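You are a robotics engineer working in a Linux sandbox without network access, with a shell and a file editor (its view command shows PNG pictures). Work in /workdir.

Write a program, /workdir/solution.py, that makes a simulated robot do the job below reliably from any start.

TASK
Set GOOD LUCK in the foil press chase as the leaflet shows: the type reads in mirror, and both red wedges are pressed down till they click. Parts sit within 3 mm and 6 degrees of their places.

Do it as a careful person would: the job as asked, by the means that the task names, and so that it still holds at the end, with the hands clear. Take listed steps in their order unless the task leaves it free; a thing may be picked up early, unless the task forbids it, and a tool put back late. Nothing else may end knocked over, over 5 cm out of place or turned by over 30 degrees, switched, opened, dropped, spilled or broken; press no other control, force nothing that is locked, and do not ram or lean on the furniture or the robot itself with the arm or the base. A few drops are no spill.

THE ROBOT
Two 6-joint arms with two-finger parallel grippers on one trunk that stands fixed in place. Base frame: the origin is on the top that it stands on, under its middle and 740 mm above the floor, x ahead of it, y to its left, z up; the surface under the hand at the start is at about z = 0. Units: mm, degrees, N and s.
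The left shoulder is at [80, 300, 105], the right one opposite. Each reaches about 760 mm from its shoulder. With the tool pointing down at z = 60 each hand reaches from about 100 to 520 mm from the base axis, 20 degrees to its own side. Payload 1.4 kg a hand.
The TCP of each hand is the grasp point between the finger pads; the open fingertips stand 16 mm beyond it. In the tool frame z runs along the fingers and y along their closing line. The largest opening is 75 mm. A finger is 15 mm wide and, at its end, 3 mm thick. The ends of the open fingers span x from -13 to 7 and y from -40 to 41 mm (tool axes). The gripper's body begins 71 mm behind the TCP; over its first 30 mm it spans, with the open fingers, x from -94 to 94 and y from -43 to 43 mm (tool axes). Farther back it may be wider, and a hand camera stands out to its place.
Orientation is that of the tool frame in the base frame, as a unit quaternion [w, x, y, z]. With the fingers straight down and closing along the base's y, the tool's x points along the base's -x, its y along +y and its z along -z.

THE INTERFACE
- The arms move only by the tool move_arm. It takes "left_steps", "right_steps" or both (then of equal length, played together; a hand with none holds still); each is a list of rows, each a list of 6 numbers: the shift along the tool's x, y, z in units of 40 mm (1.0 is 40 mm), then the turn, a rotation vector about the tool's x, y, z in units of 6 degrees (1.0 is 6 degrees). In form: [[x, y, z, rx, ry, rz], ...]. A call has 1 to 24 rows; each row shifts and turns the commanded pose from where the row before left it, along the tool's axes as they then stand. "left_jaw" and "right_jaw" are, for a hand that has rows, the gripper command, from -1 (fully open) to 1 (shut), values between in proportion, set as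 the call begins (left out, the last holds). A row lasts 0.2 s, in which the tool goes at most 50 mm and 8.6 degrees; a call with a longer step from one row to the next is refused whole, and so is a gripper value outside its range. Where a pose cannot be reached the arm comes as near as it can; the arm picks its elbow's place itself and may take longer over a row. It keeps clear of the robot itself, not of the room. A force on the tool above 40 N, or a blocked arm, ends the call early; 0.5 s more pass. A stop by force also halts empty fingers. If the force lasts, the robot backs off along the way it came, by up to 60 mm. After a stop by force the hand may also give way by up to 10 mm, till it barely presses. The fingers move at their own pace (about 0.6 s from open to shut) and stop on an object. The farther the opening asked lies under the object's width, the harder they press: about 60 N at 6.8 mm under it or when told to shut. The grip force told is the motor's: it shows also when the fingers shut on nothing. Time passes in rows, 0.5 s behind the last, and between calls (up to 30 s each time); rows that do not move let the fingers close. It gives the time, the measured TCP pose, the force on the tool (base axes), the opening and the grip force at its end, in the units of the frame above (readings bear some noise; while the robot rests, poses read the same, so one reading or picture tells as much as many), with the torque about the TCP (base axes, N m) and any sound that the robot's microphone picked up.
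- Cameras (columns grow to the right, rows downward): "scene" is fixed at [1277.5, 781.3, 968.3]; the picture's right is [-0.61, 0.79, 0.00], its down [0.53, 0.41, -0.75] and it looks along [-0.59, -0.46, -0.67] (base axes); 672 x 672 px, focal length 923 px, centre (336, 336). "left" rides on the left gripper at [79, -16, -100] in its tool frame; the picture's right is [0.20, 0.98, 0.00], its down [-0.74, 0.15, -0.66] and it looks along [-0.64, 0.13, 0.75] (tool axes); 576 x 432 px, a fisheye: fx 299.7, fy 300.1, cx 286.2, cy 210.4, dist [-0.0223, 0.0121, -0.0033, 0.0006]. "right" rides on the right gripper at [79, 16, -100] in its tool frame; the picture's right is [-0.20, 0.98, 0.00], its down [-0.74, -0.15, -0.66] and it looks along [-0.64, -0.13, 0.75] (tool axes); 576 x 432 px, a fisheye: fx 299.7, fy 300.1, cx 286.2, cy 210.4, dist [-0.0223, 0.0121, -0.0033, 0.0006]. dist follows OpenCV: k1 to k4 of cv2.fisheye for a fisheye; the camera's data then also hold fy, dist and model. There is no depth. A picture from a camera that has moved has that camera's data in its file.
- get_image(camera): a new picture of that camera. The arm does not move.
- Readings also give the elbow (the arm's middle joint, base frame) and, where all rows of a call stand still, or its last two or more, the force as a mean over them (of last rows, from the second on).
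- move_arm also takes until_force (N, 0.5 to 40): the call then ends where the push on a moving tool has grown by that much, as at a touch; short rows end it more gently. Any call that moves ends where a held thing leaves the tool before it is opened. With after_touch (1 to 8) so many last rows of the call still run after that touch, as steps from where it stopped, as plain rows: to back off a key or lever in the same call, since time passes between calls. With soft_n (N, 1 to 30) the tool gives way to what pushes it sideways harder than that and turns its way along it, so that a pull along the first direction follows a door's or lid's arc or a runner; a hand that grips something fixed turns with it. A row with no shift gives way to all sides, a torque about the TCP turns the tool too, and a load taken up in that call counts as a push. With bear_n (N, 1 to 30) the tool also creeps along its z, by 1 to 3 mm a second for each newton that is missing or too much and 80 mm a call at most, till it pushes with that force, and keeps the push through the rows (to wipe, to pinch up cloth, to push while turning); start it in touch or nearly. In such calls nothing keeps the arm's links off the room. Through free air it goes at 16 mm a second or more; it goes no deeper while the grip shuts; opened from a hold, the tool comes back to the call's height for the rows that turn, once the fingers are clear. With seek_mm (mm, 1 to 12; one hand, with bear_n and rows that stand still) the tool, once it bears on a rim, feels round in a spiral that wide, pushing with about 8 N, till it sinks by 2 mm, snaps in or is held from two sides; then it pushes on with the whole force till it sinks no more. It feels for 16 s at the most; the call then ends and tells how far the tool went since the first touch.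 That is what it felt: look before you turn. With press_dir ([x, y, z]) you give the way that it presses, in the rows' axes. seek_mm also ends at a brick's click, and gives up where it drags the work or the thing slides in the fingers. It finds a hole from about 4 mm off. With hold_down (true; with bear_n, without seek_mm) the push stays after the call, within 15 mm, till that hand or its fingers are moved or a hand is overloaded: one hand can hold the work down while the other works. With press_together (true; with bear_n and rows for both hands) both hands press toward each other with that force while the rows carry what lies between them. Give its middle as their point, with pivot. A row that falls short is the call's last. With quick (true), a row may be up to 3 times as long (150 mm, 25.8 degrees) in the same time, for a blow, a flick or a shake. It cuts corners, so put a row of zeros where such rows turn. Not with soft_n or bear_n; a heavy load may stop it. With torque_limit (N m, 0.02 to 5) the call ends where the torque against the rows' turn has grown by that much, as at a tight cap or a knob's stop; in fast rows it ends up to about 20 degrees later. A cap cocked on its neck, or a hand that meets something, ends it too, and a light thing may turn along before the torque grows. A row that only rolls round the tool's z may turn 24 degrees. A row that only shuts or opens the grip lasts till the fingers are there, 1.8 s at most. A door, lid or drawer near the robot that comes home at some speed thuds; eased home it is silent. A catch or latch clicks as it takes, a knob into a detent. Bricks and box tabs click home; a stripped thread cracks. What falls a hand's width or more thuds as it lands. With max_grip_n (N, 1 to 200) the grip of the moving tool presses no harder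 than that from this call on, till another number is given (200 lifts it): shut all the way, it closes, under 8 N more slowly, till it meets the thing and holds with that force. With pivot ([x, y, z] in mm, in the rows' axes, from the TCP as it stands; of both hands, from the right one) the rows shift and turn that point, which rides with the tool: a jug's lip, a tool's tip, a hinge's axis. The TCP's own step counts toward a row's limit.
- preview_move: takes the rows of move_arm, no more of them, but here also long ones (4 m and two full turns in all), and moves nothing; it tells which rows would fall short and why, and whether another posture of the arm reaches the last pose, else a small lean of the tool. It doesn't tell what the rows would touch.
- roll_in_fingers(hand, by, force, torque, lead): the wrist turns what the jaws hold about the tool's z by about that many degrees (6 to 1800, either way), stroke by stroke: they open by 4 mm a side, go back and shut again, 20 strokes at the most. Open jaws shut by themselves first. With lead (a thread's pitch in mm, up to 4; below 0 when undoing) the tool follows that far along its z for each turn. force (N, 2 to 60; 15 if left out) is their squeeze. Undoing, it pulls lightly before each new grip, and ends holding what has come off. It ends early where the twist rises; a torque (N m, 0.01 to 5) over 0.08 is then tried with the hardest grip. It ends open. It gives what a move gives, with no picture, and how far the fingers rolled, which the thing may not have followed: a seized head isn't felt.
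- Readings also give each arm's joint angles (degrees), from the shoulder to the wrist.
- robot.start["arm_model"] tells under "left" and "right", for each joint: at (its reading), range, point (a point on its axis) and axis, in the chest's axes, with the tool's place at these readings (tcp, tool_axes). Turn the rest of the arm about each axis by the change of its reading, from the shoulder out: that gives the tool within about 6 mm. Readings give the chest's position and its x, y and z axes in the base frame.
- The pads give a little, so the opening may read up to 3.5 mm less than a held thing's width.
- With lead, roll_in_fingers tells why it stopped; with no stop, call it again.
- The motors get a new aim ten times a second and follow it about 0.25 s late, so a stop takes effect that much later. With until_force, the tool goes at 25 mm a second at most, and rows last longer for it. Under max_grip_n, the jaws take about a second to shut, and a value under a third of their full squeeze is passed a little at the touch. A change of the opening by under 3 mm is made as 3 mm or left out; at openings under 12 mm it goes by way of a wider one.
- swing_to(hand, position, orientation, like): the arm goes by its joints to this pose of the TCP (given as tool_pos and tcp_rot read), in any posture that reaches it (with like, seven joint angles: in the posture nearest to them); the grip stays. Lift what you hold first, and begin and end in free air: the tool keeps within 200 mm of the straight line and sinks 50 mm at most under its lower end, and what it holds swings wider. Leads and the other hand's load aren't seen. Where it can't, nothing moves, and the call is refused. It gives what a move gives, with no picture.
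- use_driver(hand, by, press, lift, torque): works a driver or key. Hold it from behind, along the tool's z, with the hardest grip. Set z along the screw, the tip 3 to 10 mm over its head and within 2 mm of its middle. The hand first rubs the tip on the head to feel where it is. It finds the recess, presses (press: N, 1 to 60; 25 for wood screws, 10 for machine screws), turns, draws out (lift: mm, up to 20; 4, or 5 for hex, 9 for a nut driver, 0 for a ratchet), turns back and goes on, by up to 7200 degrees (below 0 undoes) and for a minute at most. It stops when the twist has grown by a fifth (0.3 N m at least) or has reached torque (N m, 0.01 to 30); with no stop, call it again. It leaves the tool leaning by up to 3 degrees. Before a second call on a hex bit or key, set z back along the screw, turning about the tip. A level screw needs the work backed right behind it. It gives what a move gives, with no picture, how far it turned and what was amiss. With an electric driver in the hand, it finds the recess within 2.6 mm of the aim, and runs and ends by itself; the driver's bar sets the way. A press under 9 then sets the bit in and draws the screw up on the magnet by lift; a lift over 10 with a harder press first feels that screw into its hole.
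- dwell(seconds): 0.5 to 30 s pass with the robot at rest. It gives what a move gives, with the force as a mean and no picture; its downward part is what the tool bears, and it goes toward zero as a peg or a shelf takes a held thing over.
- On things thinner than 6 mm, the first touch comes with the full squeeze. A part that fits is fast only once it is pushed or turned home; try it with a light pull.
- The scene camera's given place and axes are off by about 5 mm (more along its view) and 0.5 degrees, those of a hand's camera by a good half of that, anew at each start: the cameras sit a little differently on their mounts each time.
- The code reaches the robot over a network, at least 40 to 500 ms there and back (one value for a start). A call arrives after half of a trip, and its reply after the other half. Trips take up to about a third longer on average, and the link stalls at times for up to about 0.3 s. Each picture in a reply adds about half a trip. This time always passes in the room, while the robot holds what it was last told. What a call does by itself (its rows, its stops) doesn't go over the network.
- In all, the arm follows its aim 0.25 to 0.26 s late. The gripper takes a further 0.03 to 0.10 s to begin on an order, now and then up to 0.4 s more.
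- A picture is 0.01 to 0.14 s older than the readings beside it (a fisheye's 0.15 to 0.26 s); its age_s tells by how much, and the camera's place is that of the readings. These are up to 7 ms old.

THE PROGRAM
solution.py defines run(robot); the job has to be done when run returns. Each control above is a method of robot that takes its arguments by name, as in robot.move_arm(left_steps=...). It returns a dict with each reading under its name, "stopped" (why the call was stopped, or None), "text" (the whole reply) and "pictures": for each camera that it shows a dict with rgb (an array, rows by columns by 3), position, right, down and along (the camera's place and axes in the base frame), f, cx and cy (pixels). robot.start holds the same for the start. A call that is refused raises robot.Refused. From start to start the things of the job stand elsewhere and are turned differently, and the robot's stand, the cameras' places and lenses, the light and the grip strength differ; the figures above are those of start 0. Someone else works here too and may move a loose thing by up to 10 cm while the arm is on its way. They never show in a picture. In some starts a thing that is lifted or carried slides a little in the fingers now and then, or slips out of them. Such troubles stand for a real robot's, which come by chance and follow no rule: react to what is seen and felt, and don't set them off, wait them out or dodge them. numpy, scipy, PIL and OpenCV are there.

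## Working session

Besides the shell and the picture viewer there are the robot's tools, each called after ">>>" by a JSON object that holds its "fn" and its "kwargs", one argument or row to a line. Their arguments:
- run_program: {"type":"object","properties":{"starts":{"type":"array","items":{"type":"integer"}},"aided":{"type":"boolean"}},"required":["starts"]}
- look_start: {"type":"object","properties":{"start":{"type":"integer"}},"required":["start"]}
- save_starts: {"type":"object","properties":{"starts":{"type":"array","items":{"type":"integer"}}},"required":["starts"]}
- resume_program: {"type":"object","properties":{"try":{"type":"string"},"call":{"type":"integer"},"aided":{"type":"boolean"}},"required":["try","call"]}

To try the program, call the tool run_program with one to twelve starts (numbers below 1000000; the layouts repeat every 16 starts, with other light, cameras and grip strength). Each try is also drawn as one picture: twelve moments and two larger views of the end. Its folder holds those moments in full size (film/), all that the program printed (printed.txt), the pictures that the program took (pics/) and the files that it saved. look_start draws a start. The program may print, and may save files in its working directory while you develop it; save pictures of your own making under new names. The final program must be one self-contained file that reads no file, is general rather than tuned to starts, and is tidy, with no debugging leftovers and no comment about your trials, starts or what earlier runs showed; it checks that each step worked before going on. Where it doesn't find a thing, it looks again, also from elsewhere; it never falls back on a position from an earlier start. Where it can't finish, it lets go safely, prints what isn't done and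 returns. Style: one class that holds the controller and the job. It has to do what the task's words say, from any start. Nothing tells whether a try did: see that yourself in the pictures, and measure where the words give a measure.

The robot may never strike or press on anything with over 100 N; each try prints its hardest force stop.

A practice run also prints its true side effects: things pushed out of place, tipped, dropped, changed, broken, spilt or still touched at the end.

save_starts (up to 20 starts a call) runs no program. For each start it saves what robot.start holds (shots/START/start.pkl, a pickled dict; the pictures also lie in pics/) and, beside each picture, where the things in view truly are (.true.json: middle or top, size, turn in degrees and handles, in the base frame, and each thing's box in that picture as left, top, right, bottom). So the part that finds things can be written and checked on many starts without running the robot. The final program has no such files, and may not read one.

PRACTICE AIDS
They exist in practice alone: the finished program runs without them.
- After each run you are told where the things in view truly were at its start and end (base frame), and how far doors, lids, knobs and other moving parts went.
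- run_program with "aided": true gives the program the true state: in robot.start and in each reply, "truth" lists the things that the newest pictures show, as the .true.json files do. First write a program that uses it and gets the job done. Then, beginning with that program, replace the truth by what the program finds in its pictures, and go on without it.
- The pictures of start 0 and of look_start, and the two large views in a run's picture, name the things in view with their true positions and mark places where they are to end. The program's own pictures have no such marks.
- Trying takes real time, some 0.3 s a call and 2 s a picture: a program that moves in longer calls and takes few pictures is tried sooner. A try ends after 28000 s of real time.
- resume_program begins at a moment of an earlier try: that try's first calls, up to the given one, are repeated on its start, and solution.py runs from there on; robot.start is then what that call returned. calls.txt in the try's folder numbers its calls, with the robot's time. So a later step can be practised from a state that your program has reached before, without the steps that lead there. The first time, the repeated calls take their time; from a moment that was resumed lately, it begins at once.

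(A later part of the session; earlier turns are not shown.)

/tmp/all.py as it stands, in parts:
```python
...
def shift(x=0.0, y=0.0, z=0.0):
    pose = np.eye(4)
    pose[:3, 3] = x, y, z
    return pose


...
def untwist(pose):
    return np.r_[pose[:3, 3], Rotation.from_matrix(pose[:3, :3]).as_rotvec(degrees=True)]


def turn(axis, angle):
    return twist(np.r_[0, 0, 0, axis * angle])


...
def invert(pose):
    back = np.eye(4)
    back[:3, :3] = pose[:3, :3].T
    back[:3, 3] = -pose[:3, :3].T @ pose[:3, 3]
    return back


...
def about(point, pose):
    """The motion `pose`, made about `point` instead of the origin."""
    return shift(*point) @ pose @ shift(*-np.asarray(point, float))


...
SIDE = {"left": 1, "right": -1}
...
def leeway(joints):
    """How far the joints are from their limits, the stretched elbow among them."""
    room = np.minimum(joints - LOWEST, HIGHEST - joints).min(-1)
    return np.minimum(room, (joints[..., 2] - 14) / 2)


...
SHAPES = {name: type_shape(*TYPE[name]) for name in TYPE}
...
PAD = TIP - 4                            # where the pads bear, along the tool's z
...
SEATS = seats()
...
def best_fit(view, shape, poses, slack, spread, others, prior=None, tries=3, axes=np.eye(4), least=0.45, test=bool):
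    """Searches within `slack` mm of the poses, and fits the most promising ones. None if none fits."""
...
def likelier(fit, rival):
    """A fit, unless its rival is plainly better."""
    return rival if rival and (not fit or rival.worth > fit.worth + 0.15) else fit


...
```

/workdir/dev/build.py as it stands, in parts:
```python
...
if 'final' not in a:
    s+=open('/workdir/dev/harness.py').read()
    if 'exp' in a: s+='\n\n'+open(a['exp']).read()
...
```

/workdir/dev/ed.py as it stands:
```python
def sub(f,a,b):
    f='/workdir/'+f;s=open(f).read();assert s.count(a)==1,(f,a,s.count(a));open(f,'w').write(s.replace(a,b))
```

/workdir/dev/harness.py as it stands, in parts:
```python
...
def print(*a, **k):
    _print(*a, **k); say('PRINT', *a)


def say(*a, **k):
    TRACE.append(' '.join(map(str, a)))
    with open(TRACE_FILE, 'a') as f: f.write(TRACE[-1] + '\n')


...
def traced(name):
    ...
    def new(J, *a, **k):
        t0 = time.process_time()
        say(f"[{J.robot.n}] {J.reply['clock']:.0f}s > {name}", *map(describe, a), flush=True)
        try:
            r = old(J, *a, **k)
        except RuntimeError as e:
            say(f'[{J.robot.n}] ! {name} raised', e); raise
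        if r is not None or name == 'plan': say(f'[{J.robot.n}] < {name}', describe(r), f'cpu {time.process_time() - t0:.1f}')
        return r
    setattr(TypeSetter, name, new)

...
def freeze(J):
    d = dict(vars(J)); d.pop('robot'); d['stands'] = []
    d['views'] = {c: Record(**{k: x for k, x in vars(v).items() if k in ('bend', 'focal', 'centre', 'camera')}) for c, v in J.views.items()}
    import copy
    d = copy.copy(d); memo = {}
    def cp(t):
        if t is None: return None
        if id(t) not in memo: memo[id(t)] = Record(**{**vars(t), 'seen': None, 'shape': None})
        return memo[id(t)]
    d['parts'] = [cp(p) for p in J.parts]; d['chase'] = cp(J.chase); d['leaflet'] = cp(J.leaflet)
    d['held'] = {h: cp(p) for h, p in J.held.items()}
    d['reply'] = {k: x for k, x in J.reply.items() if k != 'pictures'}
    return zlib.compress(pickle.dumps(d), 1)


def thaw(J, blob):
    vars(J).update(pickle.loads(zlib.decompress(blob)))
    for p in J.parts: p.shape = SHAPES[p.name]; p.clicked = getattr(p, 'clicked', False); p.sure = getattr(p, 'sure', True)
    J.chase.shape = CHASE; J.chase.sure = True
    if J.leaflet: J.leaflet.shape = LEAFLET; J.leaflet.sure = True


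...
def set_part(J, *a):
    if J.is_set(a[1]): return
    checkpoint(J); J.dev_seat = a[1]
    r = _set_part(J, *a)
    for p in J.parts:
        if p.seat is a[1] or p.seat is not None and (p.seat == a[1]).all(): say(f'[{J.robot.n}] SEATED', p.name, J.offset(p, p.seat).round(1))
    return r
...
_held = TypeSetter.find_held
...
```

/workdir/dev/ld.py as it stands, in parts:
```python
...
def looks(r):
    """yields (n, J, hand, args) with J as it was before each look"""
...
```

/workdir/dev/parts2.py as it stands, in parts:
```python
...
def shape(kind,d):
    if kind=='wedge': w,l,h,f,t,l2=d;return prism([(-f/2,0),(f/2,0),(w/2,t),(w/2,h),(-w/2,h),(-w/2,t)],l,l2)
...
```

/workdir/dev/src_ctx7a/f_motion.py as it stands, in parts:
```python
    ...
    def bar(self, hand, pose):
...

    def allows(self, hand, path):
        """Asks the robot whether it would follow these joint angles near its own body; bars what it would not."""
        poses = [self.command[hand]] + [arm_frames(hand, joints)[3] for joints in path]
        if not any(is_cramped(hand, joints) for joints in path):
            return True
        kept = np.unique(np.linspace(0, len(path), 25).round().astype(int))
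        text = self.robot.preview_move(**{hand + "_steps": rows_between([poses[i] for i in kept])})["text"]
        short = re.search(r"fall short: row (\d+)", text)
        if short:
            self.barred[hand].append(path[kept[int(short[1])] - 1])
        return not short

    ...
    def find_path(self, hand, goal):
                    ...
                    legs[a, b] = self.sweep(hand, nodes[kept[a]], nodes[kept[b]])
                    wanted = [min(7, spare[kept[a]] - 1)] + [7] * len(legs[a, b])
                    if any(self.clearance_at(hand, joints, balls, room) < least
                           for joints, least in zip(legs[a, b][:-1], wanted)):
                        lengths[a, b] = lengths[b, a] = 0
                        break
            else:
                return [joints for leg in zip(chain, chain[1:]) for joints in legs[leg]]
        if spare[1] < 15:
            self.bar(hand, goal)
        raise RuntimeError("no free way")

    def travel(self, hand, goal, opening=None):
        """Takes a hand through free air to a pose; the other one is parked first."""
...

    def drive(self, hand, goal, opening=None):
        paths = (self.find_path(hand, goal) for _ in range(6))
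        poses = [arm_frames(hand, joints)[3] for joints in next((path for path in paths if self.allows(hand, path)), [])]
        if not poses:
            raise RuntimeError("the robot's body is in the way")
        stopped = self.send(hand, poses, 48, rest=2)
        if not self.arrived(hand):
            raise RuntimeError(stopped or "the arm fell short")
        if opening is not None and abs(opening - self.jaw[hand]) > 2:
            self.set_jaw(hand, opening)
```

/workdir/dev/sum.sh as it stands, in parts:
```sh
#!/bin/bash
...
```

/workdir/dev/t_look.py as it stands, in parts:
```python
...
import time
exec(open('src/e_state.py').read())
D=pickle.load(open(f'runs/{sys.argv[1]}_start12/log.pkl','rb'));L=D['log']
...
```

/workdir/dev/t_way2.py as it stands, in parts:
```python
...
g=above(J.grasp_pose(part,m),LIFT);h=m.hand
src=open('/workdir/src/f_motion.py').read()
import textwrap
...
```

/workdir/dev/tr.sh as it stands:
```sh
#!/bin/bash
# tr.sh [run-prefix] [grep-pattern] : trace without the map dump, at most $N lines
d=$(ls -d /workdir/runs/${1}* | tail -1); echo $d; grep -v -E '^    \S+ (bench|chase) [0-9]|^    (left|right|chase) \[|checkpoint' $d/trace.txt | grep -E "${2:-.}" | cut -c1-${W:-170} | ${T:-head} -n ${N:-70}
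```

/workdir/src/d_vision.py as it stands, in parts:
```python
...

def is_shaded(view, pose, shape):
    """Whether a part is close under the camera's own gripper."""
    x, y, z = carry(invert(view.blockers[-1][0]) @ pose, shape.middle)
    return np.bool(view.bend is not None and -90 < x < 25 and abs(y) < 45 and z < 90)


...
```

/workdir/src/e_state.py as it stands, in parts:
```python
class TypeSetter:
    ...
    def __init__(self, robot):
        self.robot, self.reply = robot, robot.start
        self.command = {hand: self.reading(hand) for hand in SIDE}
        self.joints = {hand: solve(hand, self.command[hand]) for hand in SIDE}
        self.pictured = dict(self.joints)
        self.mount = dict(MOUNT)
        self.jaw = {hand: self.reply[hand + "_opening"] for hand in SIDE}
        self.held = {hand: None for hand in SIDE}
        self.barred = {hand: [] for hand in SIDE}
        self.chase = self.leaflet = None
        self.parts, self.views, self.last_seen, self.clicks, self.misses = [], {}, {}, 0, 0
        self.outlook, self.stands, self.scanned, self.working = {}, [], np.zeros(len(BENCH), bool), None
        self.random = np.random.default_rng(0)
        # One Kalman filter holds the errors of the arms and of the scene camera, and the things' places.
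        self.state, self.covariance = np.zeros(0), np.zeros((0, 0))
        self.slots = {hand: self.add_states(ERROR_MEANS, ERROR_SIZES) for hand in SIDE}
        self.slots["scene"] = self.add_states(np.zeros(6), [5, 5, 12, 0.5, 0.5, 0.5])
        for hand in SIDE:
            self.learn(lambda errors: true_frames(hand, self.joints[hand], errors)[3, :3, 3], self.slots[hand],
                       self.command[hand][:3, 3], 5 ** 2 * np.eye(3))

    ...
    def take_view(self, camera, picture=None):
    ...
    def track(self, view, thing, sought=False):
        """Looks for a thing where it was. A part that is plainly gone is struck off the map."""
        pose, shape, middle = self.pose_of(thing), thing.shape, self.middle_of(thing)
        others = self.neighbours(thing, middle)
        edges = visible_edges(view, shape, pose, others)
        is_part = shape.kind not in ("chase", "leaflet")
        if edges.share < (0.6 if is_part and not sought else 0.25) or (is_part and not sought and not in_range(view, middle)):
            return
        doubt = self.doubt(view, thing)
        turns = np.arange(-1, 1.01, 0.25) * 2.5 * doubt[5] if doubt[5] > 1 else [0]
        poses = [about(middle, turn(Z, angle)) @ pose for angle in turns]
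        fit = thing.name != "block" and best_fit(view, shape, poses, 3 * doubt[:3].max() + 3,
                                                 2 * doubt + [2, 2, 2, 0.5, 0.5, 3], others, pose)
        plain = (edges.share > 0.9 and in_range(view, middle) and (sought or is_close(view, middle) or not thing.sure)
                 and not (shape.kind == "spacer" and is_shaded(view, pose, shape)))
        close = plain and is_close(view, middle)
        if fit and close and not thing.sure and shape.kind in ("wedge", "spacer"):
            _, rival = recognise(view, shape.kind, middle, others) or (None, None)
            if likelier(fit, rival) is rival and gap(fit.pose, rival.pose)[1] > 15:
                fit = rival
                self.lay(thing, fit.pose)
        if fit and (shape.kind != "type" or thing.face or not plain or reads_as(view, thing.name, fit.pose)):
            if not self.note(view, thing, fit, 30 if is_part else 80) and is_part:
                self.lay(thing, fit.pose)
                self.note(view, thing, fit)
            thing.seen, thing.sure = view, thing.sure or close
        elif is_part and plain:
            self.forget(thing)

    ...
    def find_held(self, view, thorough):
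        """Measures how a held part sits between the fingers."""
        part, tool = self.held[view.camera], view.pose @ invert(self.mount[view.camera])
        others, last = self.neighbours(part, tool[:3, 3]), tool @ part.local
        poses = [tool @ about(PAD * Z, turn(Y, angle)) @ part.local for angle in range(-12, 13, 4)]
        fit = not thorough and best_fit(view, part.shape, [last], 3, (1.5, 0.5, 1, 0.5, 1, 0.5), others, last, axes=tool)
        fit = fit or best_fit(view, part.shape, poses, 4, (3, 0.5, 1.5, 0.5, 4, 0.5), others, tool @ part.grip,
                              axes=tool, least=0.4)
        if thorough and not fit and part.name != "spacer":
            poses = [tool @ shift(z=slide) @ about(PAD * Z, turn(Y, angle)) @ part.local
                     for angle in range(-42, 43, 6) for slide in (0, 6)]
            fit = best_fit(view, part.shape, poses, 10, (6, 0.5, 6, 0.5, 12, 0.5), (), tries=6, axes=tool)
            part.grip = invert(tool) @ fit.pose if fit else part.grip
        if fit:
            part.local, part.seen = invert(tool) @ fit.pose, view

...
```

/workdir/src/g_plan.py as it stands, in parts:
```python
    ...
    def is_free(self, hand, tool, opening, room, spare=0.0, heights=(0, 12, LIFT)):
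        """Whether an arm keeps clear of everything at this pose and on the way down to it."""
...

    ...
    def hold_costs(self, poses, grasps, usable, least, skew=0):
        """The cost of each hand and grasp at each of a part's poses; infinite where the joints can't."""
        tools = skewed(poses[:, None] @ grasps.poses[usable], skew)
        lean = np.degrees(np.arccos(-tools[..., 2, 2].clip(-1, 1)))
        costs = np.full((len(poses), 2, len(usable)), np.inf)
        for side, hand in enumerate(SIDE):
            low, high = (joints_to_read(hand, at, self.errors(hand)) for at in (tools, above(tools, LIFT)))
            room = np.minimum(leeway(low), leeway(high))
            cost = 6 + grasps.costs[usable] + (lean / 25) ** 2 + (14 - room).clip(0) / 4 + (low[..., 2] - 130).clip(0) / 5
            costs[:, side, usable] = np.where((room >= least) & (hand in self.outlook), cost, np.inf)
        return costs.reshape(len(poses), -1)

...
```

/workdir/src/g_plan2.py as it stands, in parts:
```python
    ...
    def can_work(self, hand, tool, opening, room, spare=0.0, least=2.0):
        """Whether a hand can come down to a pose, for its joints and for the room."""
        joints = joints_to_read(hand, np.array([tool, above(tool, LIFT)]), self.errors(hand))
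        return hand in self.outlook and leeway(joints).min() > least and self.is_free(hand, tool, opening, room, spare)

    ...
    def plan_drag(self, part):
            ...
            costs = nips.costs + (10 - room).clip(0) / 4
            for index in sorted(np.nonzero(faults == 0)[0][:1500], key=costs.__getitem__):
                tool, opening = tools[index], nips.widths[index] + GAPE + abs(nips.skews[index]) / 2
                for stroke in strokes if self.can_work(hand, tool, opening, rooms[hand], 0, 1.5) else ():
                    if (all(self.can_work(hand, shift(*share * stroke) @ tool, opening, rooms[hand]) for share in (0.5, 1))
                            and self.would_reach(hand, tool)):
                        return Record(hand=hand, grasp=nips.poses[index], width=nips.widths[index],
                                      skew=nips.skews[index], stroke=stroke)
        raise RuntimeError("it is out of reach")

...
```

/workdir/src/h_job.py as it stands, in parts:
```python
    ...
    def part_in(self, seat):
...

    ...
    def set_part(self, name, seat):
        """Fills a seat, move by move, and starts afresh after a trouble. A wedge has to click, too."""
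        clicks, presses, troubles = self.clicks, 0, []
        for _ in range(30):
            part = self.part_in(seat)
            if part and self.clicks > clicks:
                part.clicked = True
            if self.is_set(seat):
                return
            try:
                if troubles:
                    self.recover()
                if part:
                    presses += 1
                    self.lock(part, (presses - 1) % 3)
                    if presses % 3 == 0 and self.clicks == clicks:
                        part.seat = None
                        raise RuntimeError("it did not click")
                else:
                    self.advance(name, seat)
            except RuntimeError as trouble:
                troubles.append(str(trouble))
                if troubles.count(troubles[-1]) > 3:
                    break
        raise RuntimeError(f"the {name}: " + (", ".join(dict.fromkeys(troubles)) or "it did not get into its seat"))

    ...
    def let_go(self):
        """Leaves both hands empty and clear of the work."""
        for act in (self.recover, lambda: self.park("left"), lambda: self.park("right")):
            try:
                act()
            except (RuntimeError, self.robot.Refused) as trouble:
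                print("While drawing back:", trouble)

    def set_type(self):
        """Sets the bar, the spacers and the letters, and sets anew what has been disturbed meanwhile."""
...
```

View /workdir/dev/m0.png

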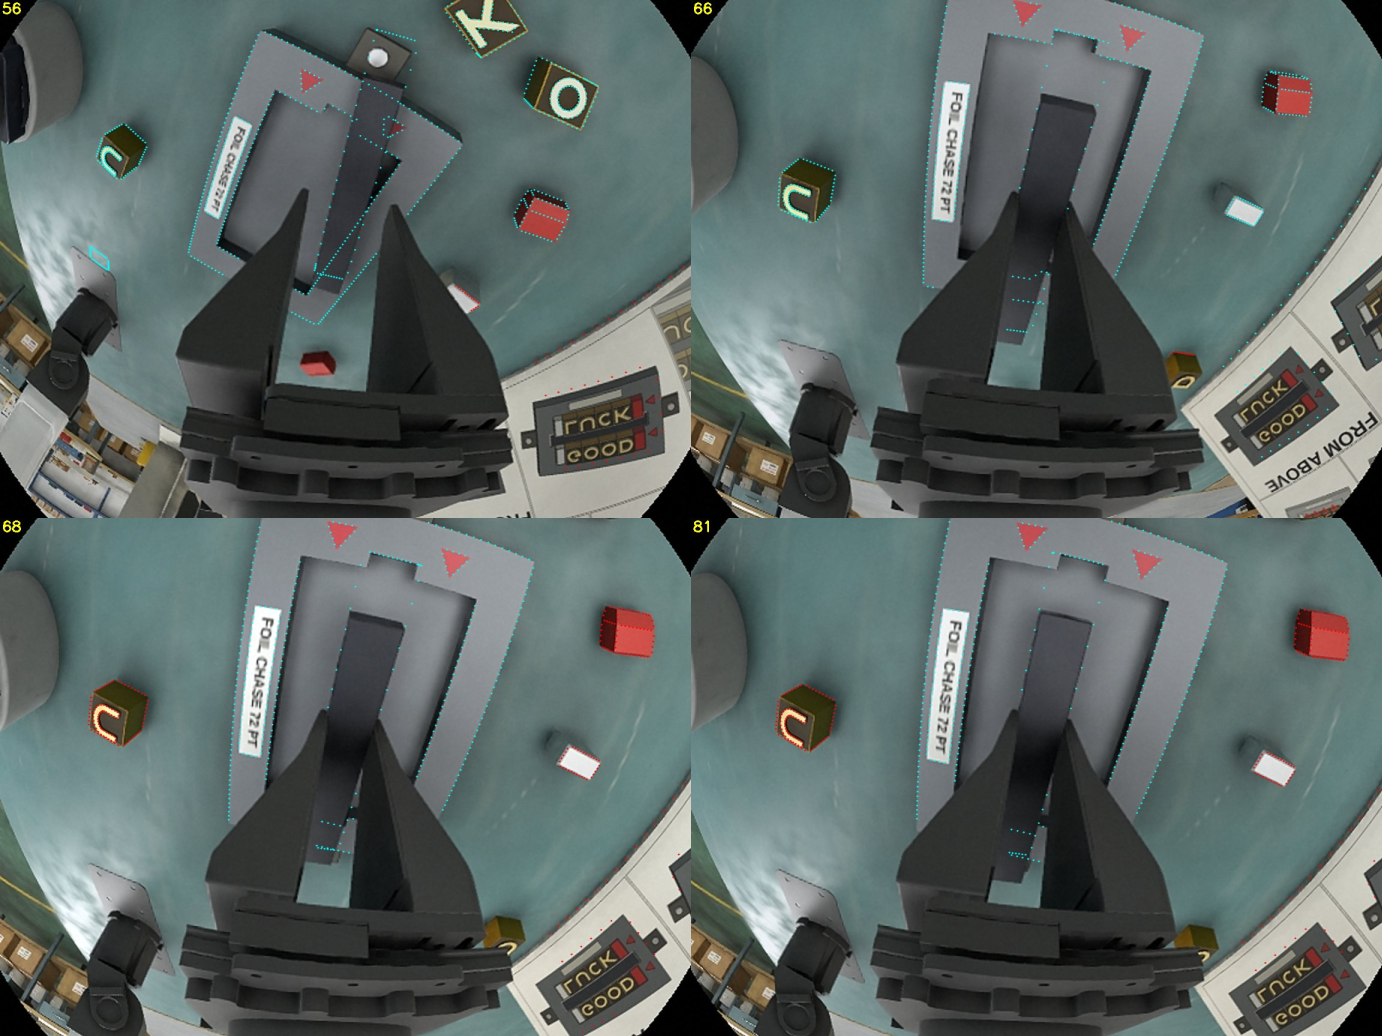

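```bash
cd /workdir && cp -r src dev/src_ctx9a && cat dev/t_held2.py && cat > /tmp/e.py <<'EOF'
exec(open('/workdir/dev/ed.py').read())
sub('src/e_state.py','''        if thorough and not fit and part.name != "spacer":
            poses = [tool @ shift(z=slide) @ about(PAD * Z, turn(Y, angle)) @ part.local
                     for angle in range(-42, 43, 6) for slide in (0, 6)]
            fit = best_fit(view, part.shape, poses, 10, (6, 0.5, 6, 0.5, 12, 0.5), (), tries=6, axes=tool)
            part.grip = invert(tool) @ fit.pose if fit else part.grip
''','''        if thorough and (part.name == "bar" or not fit and part.name != "spacer"):
            alongs = range(-24, 25, 8) if part.name == "bar" else (0,)
            poses = [tool @ shift(z=slide) @ about(PAD * Z, turn(Y, angle)) @ part.local @ shift(along)
                     for angle, slide, along in product(range(-42, 43, 6), (0, 6), alongs)]
            rival = best_fit(view, part.shape, poses, 10 if len(alongs) == 1 else 5, (6, 0.5, 6, 0.5, 12, 0.5), (),
                             tries=6, axes=tool)
            if likelier(fit, rival) is not fit:
                fit, part.grip = rival, invert(tool) @ rival.pose
''')
sub('src/e_state.py','''                 and not (shape.kind == "spacer" and is_shaded(view, pose, shape)))''',
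'''                 and not is_shaded(view, pose, shape, 90 if shape.kind == "spacer" else 25))''')
sub('src/d_vision.py','''def is_shaded(view, pose, shape):''','''def is_shaded(view, pose, shape, depth=90):''')
sub('src/d_vision.py','''abs(y) < 45 and z < 90)''','''abs(y) < 45 and z < depth)''')
EOF
python /tmp/e.py && cat > dev/t_bar.py <<'EOF'
_find_held=_src['TypeSetter'].find_held
for r in sys.argv[1:]:
  for d in sorted(glob.glob(f'/workdir/runs/{r}*')):
    d=d.split('/')[-1];out=[]
    try:
      for n,J,hand,a in looks(d):
        p=J.held[hand]
        if p and p.name=='bar' and (not a or a[0]):
            J.robot.n=n-1
            v=J.take_view(hand);g=p.grip;t=time.time();_held(J,v,True)
            out.append(f"{n}:{p.seen is v} {untwist(about(-PAD * Z, p.local @ invert(g)))[[0,2,4]].round(1)}{' WIDE'*(g is not p.grip)} {time.time()-t:.1f}s")
        if len(out)>6 or n>260: break
    except Exception as e: out.append(repr(e)[:50])
    print(d,*out)
EOF
W=400 dev/py dev/t_bar.py 035 034 031 030
```

```text
def say(*a,**k): pass
ims=[]
for arg in sys.argv[1:]:
    r,ns=arg.split(':');ns=list(map(int,ns.split(',')))
    for n,J,hand,a in looks(r):
        if n not in ns: continue
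        part=J.held[hand]
        goto(J,n);view=J.take_view(hand);tool = view.pose @ invert(J.mount[hand]);others=J.neighbours(part, tool[:3, 3])
        poses = [tool @ about(PAD * Z, turn(Y, angle)) @ part.local for angle in range(-12, 13, 4)]
        f=best_fit(view, part.shape, poses, 4, (3, 0.5, 1.5, 0.5, 4, 0.5), others, tool @ part.grip,axes=tool, least=0.4)
        poses = [tool @ shift(z=slide) @ about(PAD * Z, turn(Y, angle)) @ part.local for angle in range(-42, 43, 6) for slide in (0, 6)]
        w=best_fit(view, part.shape, poses, 10, (6, 0.5, 6, 0.5, 12, 0.5), (), tries=6, axes=tool)
        for g in (f,w):
            z=4;im=cv2.resize((255*(view.image/255)**.7).astype(np.uint8)[...,::-1],None,fx=z,fy=z,interpolation=cv2.INTER_CUBIC)
            if g:
                for p in visible_edges(view,part.shape,g.pose).pixels: cv2.circle(im,tuple(np.round((p+.5)*z).astype(int)),2,(255,255,0),-1)
            c=(pixels_of(view,tool@part.local,part.shape.middle)*z).astype(int);R=190
            im=cv2.copyMakeBorder(im,R,R,R,R,0)[c[1]:c[1]+2*R,c[0]:c[0]+2*R].copy();cv2.putText(im,f'{n} {g and g.score+g.quality:.2f}',(3,22),0,.7,(0,255,255),2);ims.append(im)
cv2.imwrite('/workdir/dev/m0.png',mont(ims,4))
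035_start65 66:True [-21.2   2.9   5.8] WIDE 0.4s 79:True [-21.2   1.9  -4.4] WIDE 0.4s 92:True [-21.4   2.4  -4.2] WIDE 0.4s 103:True [-20.8  -0.   -3.7] WIDE 0.4s 106:True [-20.2  -2.1  -5.1] WIDE 0.4s 110:True [-6.5  3.  34.6] WIDE 0.4s 132:True [ 0.5  0.4 -0.4] 0.3s
035_start72 94:True [-0.7  1.4 -6.1] 0.3s
035_start74 77:True [ 0.1 -0.5  0.6] 0.3s
035_start75 96:True [-0.   1.2 -0.5] 0.4s
034_start65 63:True [ 1.  -0.4  0.2] 0.4s
034_start71 64:True [-0.6  0.4  0.8] 0.4s
034_start72 46:True [-0.4  1.  -6. ] 0.3s
031_start74 49:True [ 0.9  0.5 -0.1] 0.3s 69:True [ 0.2  0.7 -0. ] 0.4s
031_start75 35:True [0.4 0.6 0. ] 0.3s
031_start76 102:True [-1.   0.6  0.1] 0.4s
031_start78 35:True [ 0.2  0.5 -0. ] 0.3s
031_start79 35:True [ 0.2  0.9 -0.1] 0.3s
030_start65 38:True [ 1.5  1.  -1.4] 0.4s
030_start68 40:True [ 1.   0.3 -1. ] 0.4s
030_start71 28:True [-0.6  0.8  0. ] 0.4s
030_start72 28:True [ 0.1  0.9 -6.6] 0.4s
030_start73 32:True [-0.1  0.8  0. ] 0.3s
```

```bash
cd /workdir && cat > /tmp/e.py <<'EOF'
exec(open('/workdir/dev/ed.py').read())
sub('src/e_state.py','''        self.barred = {hand: [] for hand in SIDE}
''','''        self.barred, self.dead_ends = {hand: [] for hand in SIDE}, {hand: [] for hand in SIDE}
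        self.swings = {hand: [] for hand in SIDE}
''')
sub('src/e_state.py','''        self.pictured = dict(self.joints)
''','''        self.pictured = dict(self.joints)
''')
sub('src/f_motion.py','''    def allows(self, hand, path):''','''    def is_cut_off(self, hand, joints):
        """Whether an arm has never swung this far, and has twice found no way to about here."""
        swing, had = joints[..., 0], self.swings[hand] + [self.joints[hand][0]]
        return (((swing < min(had) - 5) | (swing > max(had) + 5))
                & (sum(np.abs(swing - end) < 35 for end in self.dead_ends[hand]) > 1))

    def allows(self, hand, path):''')
sub('src/f_motion.py','''        if spare[1] < 15:
            self.bar(hand, goal)
''','''        if spare[1] < 15:
            self.bar(hand, goal)
        if min(spare[:2]) > 5 and not self.held[hand]:
            self.dead_ends[hand].append(nodes[1][0])
''')
sub('src/f_motion.py','''    def drive(self, hand, goal, opening=None):
''','''    def drive(self, hand, goal, opening=None):
        self.swings[hand].append(self.joints[hand][0])
''')
sub('src/g_plan.py','''            costs[:, side, usable] = np.where((room >= least) & (hand in self.outlook), cost, np.inf)''',
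'''            able = (room >= least) & ~self.is_cut_off(hand, low) & (hand in self.outlook)
            costs[:, side, usable] = np.where(able, cost, np.inf)''')
sub('src/g_plan2.py','''        return hand in self.outlook and leeway(joints).min() > least and self.is_free(hand, tool, opening, room, spare)''',
'''        return (hand in self.outlook and leeway(joints).min() > least and not self.is_cut_off(hand, joints[0])
                and self.is_free(hand, tool, opening, room, spare))''')
sub('src/g_plan2.py','''        raise RuntimeError("it is out of reach")''','''        self.dead_ends = {hand: [] for hand in SIDE}
        raise RuntimeError("it is out of reach")''')
sub('src/h_job.py','''            except RuntimeError as trouble:
                troubles.append(str(trouble))
''','''            except (RuntimeError, self.robot.Refused) as trouble:
                self.misses += 1
                troubles.append(str(trouble))
''')
sub('src/h_job.py','''                if troubles.count(troubles[-1]) > 3:''','''                if troubles.count(troubles[-1]) > 5:''')
sub('src/h_job.py','''        for _ in range(30):
            part = self.part_in(seat)''','''        for _ in range(36):
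            part = self.part_in(seat)''')
sub('dev/harness.py','''    for p in J.parts: p.shape = SHAPES''','''    for k in ('swings', 'dead_ends'): vars(J).setdefault(k, {h: [] for h in SIDE})
    for p in J.parts: p.shape = SHAPES''')
EOF
python /tmp/e.py && cat > dev/x12.py <<'EOF'
def experiment(J):
    J.swings['right'] = [-12, 60]
    for name, seat in SEATS[2:4]:
        J.set_part(name, seat)
    J.let_go()
EOF
python dev/build.py exp=dev/x12.py ck=runs/035_start75/ck/195.bin
```

```text
2283 lines
```

>>> {"fn": "resume_program", "kwargs": {
  "try": "035_start75",
  "call": 195,
  "aided": true
}}

```text
start 75: the program ran to its end; ended at 459 s after 116 calls; force stops 0; side effects: none; picture: runs/036_start75/film.png
truly, at the start (base frame, mm): line spacing bar middle [178.0, -62.0, 5.0], turned -174.0 degrees; end spacer middle [466.0, -27.0, 10.0], turned -71.0 degrees; letter g type block middle [194.0, -144.0, 12.0], turned -107.0 degrees; letter o type block middle [390.0, -17.0, 12.0], turned -51.0 degrees; letter o type block middle [337.0, -9.0, 12.0], turned -87.0 degrees; letter d type block middle [611.0, -202.0, 12.0], turned -56.0 degrees; end spacer middle [665.0, -62.0, 10.0], turned -62.0 degrees; letter l type block middle [302.0, -203.0, 12.0], turned 14.0 degrees; letter u type block middle [480.0, -264.0, 12.0], turned 45.0 degrees; letter c type block middle [165.0, 1.0, 12.0], turned -120.0 degrees; letter k type block middle [415.0, -266.0, 12.0], turned 82.0 degrees; locking wedge middle [541.0, -19.0, 7.0], turned 99.0 degrees; locking wedge middle [560.0, -119.0, 7.0], turned -54.0 degrees; leaflet middle [472.0, 169.0, 133.0], turned 8.0 degrees; letter e type block middle [240.0, -150.0, 12.0],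 turned 0.0 degrees; letter t type block middle [620.0, -90.0, 12.0], turned -4.0 degrees
truly, at the end (base frame, mm): line spacing bar middle [400.0, -115.0, 11.0], turned 180.0 degrees; end spacer middle [452.0, -137.0, 16.0], turned 0.0 degrees; letter g type block middle [435.0, -93.0, 18.0], turned 0.0 degrees; letter o type block middle [390.0, -17.0, 12.0], turned -51.0 degrees; letter o type block middle [337.0, -8.0, 12.0], turned -87.0 degrees; letter d type block middle [611.0, -202.0, 12.0], turned -56.0 degrees; end spacer middle [452.0, -93.0, 16.0], turned 0.0 degrees; letter l type block middle [302.0, -203.0, 12.0], turned 14.0 degrees; letter u type block middle [480.0, -264.0, 12.0], turned 45.0 degrees; letter c type block middle [165.0, 1.0, 12.0], turned -120.0 degrees; letter k type block middle [415.0, -266.0, 12.0], turned 82.0 degrees; locking wedge middle [541.0, -19.0, 7.0], turned 99.0 degrees; locking wedge middle [560.0, -119.0, 7.0], turned -54.0 degrees; letter e type block middle [240.0, -150.0, 12.0], turned 0.0 degrees; leaflet middle [472.0, 169.0, 133.0], turned 8.0 degrees; leaflet middle [400.0, 621.0, 133.0], turned -180.0 degrees
```

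```bash
cd /workdir; W=1500 dev/sum.sh 036; N=40 W=160 dev/tr.sh 036 'plan|grip|drag|raised|SEATED'
```

```text
start75: [197 grip: no free way][198 grip: no free way].. spacer+. G+

/workdir/runs/036_start75
[195] 278s > plan <spacer> [ 52.3 -22.    6. ]h0 0
[195] < plan <left lean -40 seats False n 2 skew 0 goal [280. -50.]> cpu 2.2
[197] 285s > grip <spacer> <left lean -40 seats False n 2 skew 0 goal [280. -50.]>
[197] ! grip raised no free way
[197] 285s > plan <spacer> [ 52.3 -22.    6. ]h0 0
[197] < plan <left lean -40 seats False n 2 skew 0 goal [280. -50.]> cpu 1.7
[198] 285s > grip <spacer> <left lean -40 seats False n 2 skew 0 goal [280. -50.]>
[198] ! grip raised no free way
[198] 285s > plan <spacer> [ 52.3 -22.    6. ]h0 0
[198] < plan <right lean 90 seats False n 3 skew 0 goal [275. -42.]> cpu 1.5
[199] 285s > grip <spacer> <right lean 90 seats False n 3 skew 0 goal [275. -42.]>
[208] < grip True cpu 0.9
[219] 316s > plan <spacer> [ 52.3 -22.    6. ]h0 0
[219] < plan <right lean -40 seats False n 2 skew 0 goal [ 355. -250.]> cpu 1.8
[219] 316s > grip <spacer> <right lean -40 seats False n 2 skew 0 goal [ 355. -250.]>
[229] < grip True cpu 0.8
[239] 349s > plan <spacer> [ 52.3 -22.    6. ]h0 0
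[239] < plan <right lean -0 seats True n 1 skew 0 goal [ 454. -140.]> cpu 1.4
[239] 349s > grip <spacer> <right lean -0 seats True n 1 skew 0 goal [ 454. -140.]>
[249] < grip True cpu 0.8
[267] SEATED spacer [-0.8 -0.5  0.5 -2.5 -0.  -1.1]
[267] 389s > plan <G> [35.4 22.   6. ]h0 0
[267] < plan <right lean -0 seats False n 2 skew 0 goal [ 355. -275.]> cpu 2.5
[268] 389s > grip <G> <right lean -0 seats False n 2 skew 0 goal [ 355. -275.]>
[278] < grip True cpu 1.3
[287] 415s > plan <G> [35.4 22.   6. ]h0 0
[287] < plan <right lean 10 seats True n 1 skew 0 goal [437. -96.]> cpu 1.8
[287] 415s > grip <G> <right lean 10 seats True n 1 skew 0 goal [437. -96.]>
[295] < grip True cpu 0.8
[310] SEATED G [ 0.2 -0.6 -0.5 -1.  -1.  -0.5]
```

```bash
cd /workdir && cat > /tmp/e.py <<'EOF'
exec(open('/workdir/dev/ed.py').read())
sub('src/e_state.py','''        self.robot, self.reply = robot, robot.start
''','''        self.robot, self.reply = robot, robot.start
        self.mishaps = (RuntimeError, ValueError, cv2.error, robot.Refused)
''')
s=open('src/h_job.py').read().replace('except (RuntimeError, self.robot.Refused) as trouble','except self.mishaps as trouble');open('src/h_job.py','w').write(s)
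sub('dev/harness.py','''            say(f'[{J.robot.n}] ! {name} raised', e); raise
''','''            say(f'[{J.robot.n}] ! {name} raised', e); raise
        except Exception as e:
            say(f'[{J.robot.n}] ! {name} raised Error', traceback.format_exc()[-900:]); raise
''')
sub('dev/harness.py',"d.pop('robot');","d.pop('robot'); d.pop('mishaps');")
EOF
python /tmp/e.py && grep -n mishaps src/*.py && python dev/build.py
```

```text
src/e_state.py:6:        self.mishaps = (RuntimeError, ValueError, cv2.error, robot.Refused)
src/h_job.py:116:            except self.mishaps as trouble:
src/h_job.py:141:            except self.mishaps as trouble:
src/h_job.py:161:        except self.mishaps as trouble:
2278 lines
```

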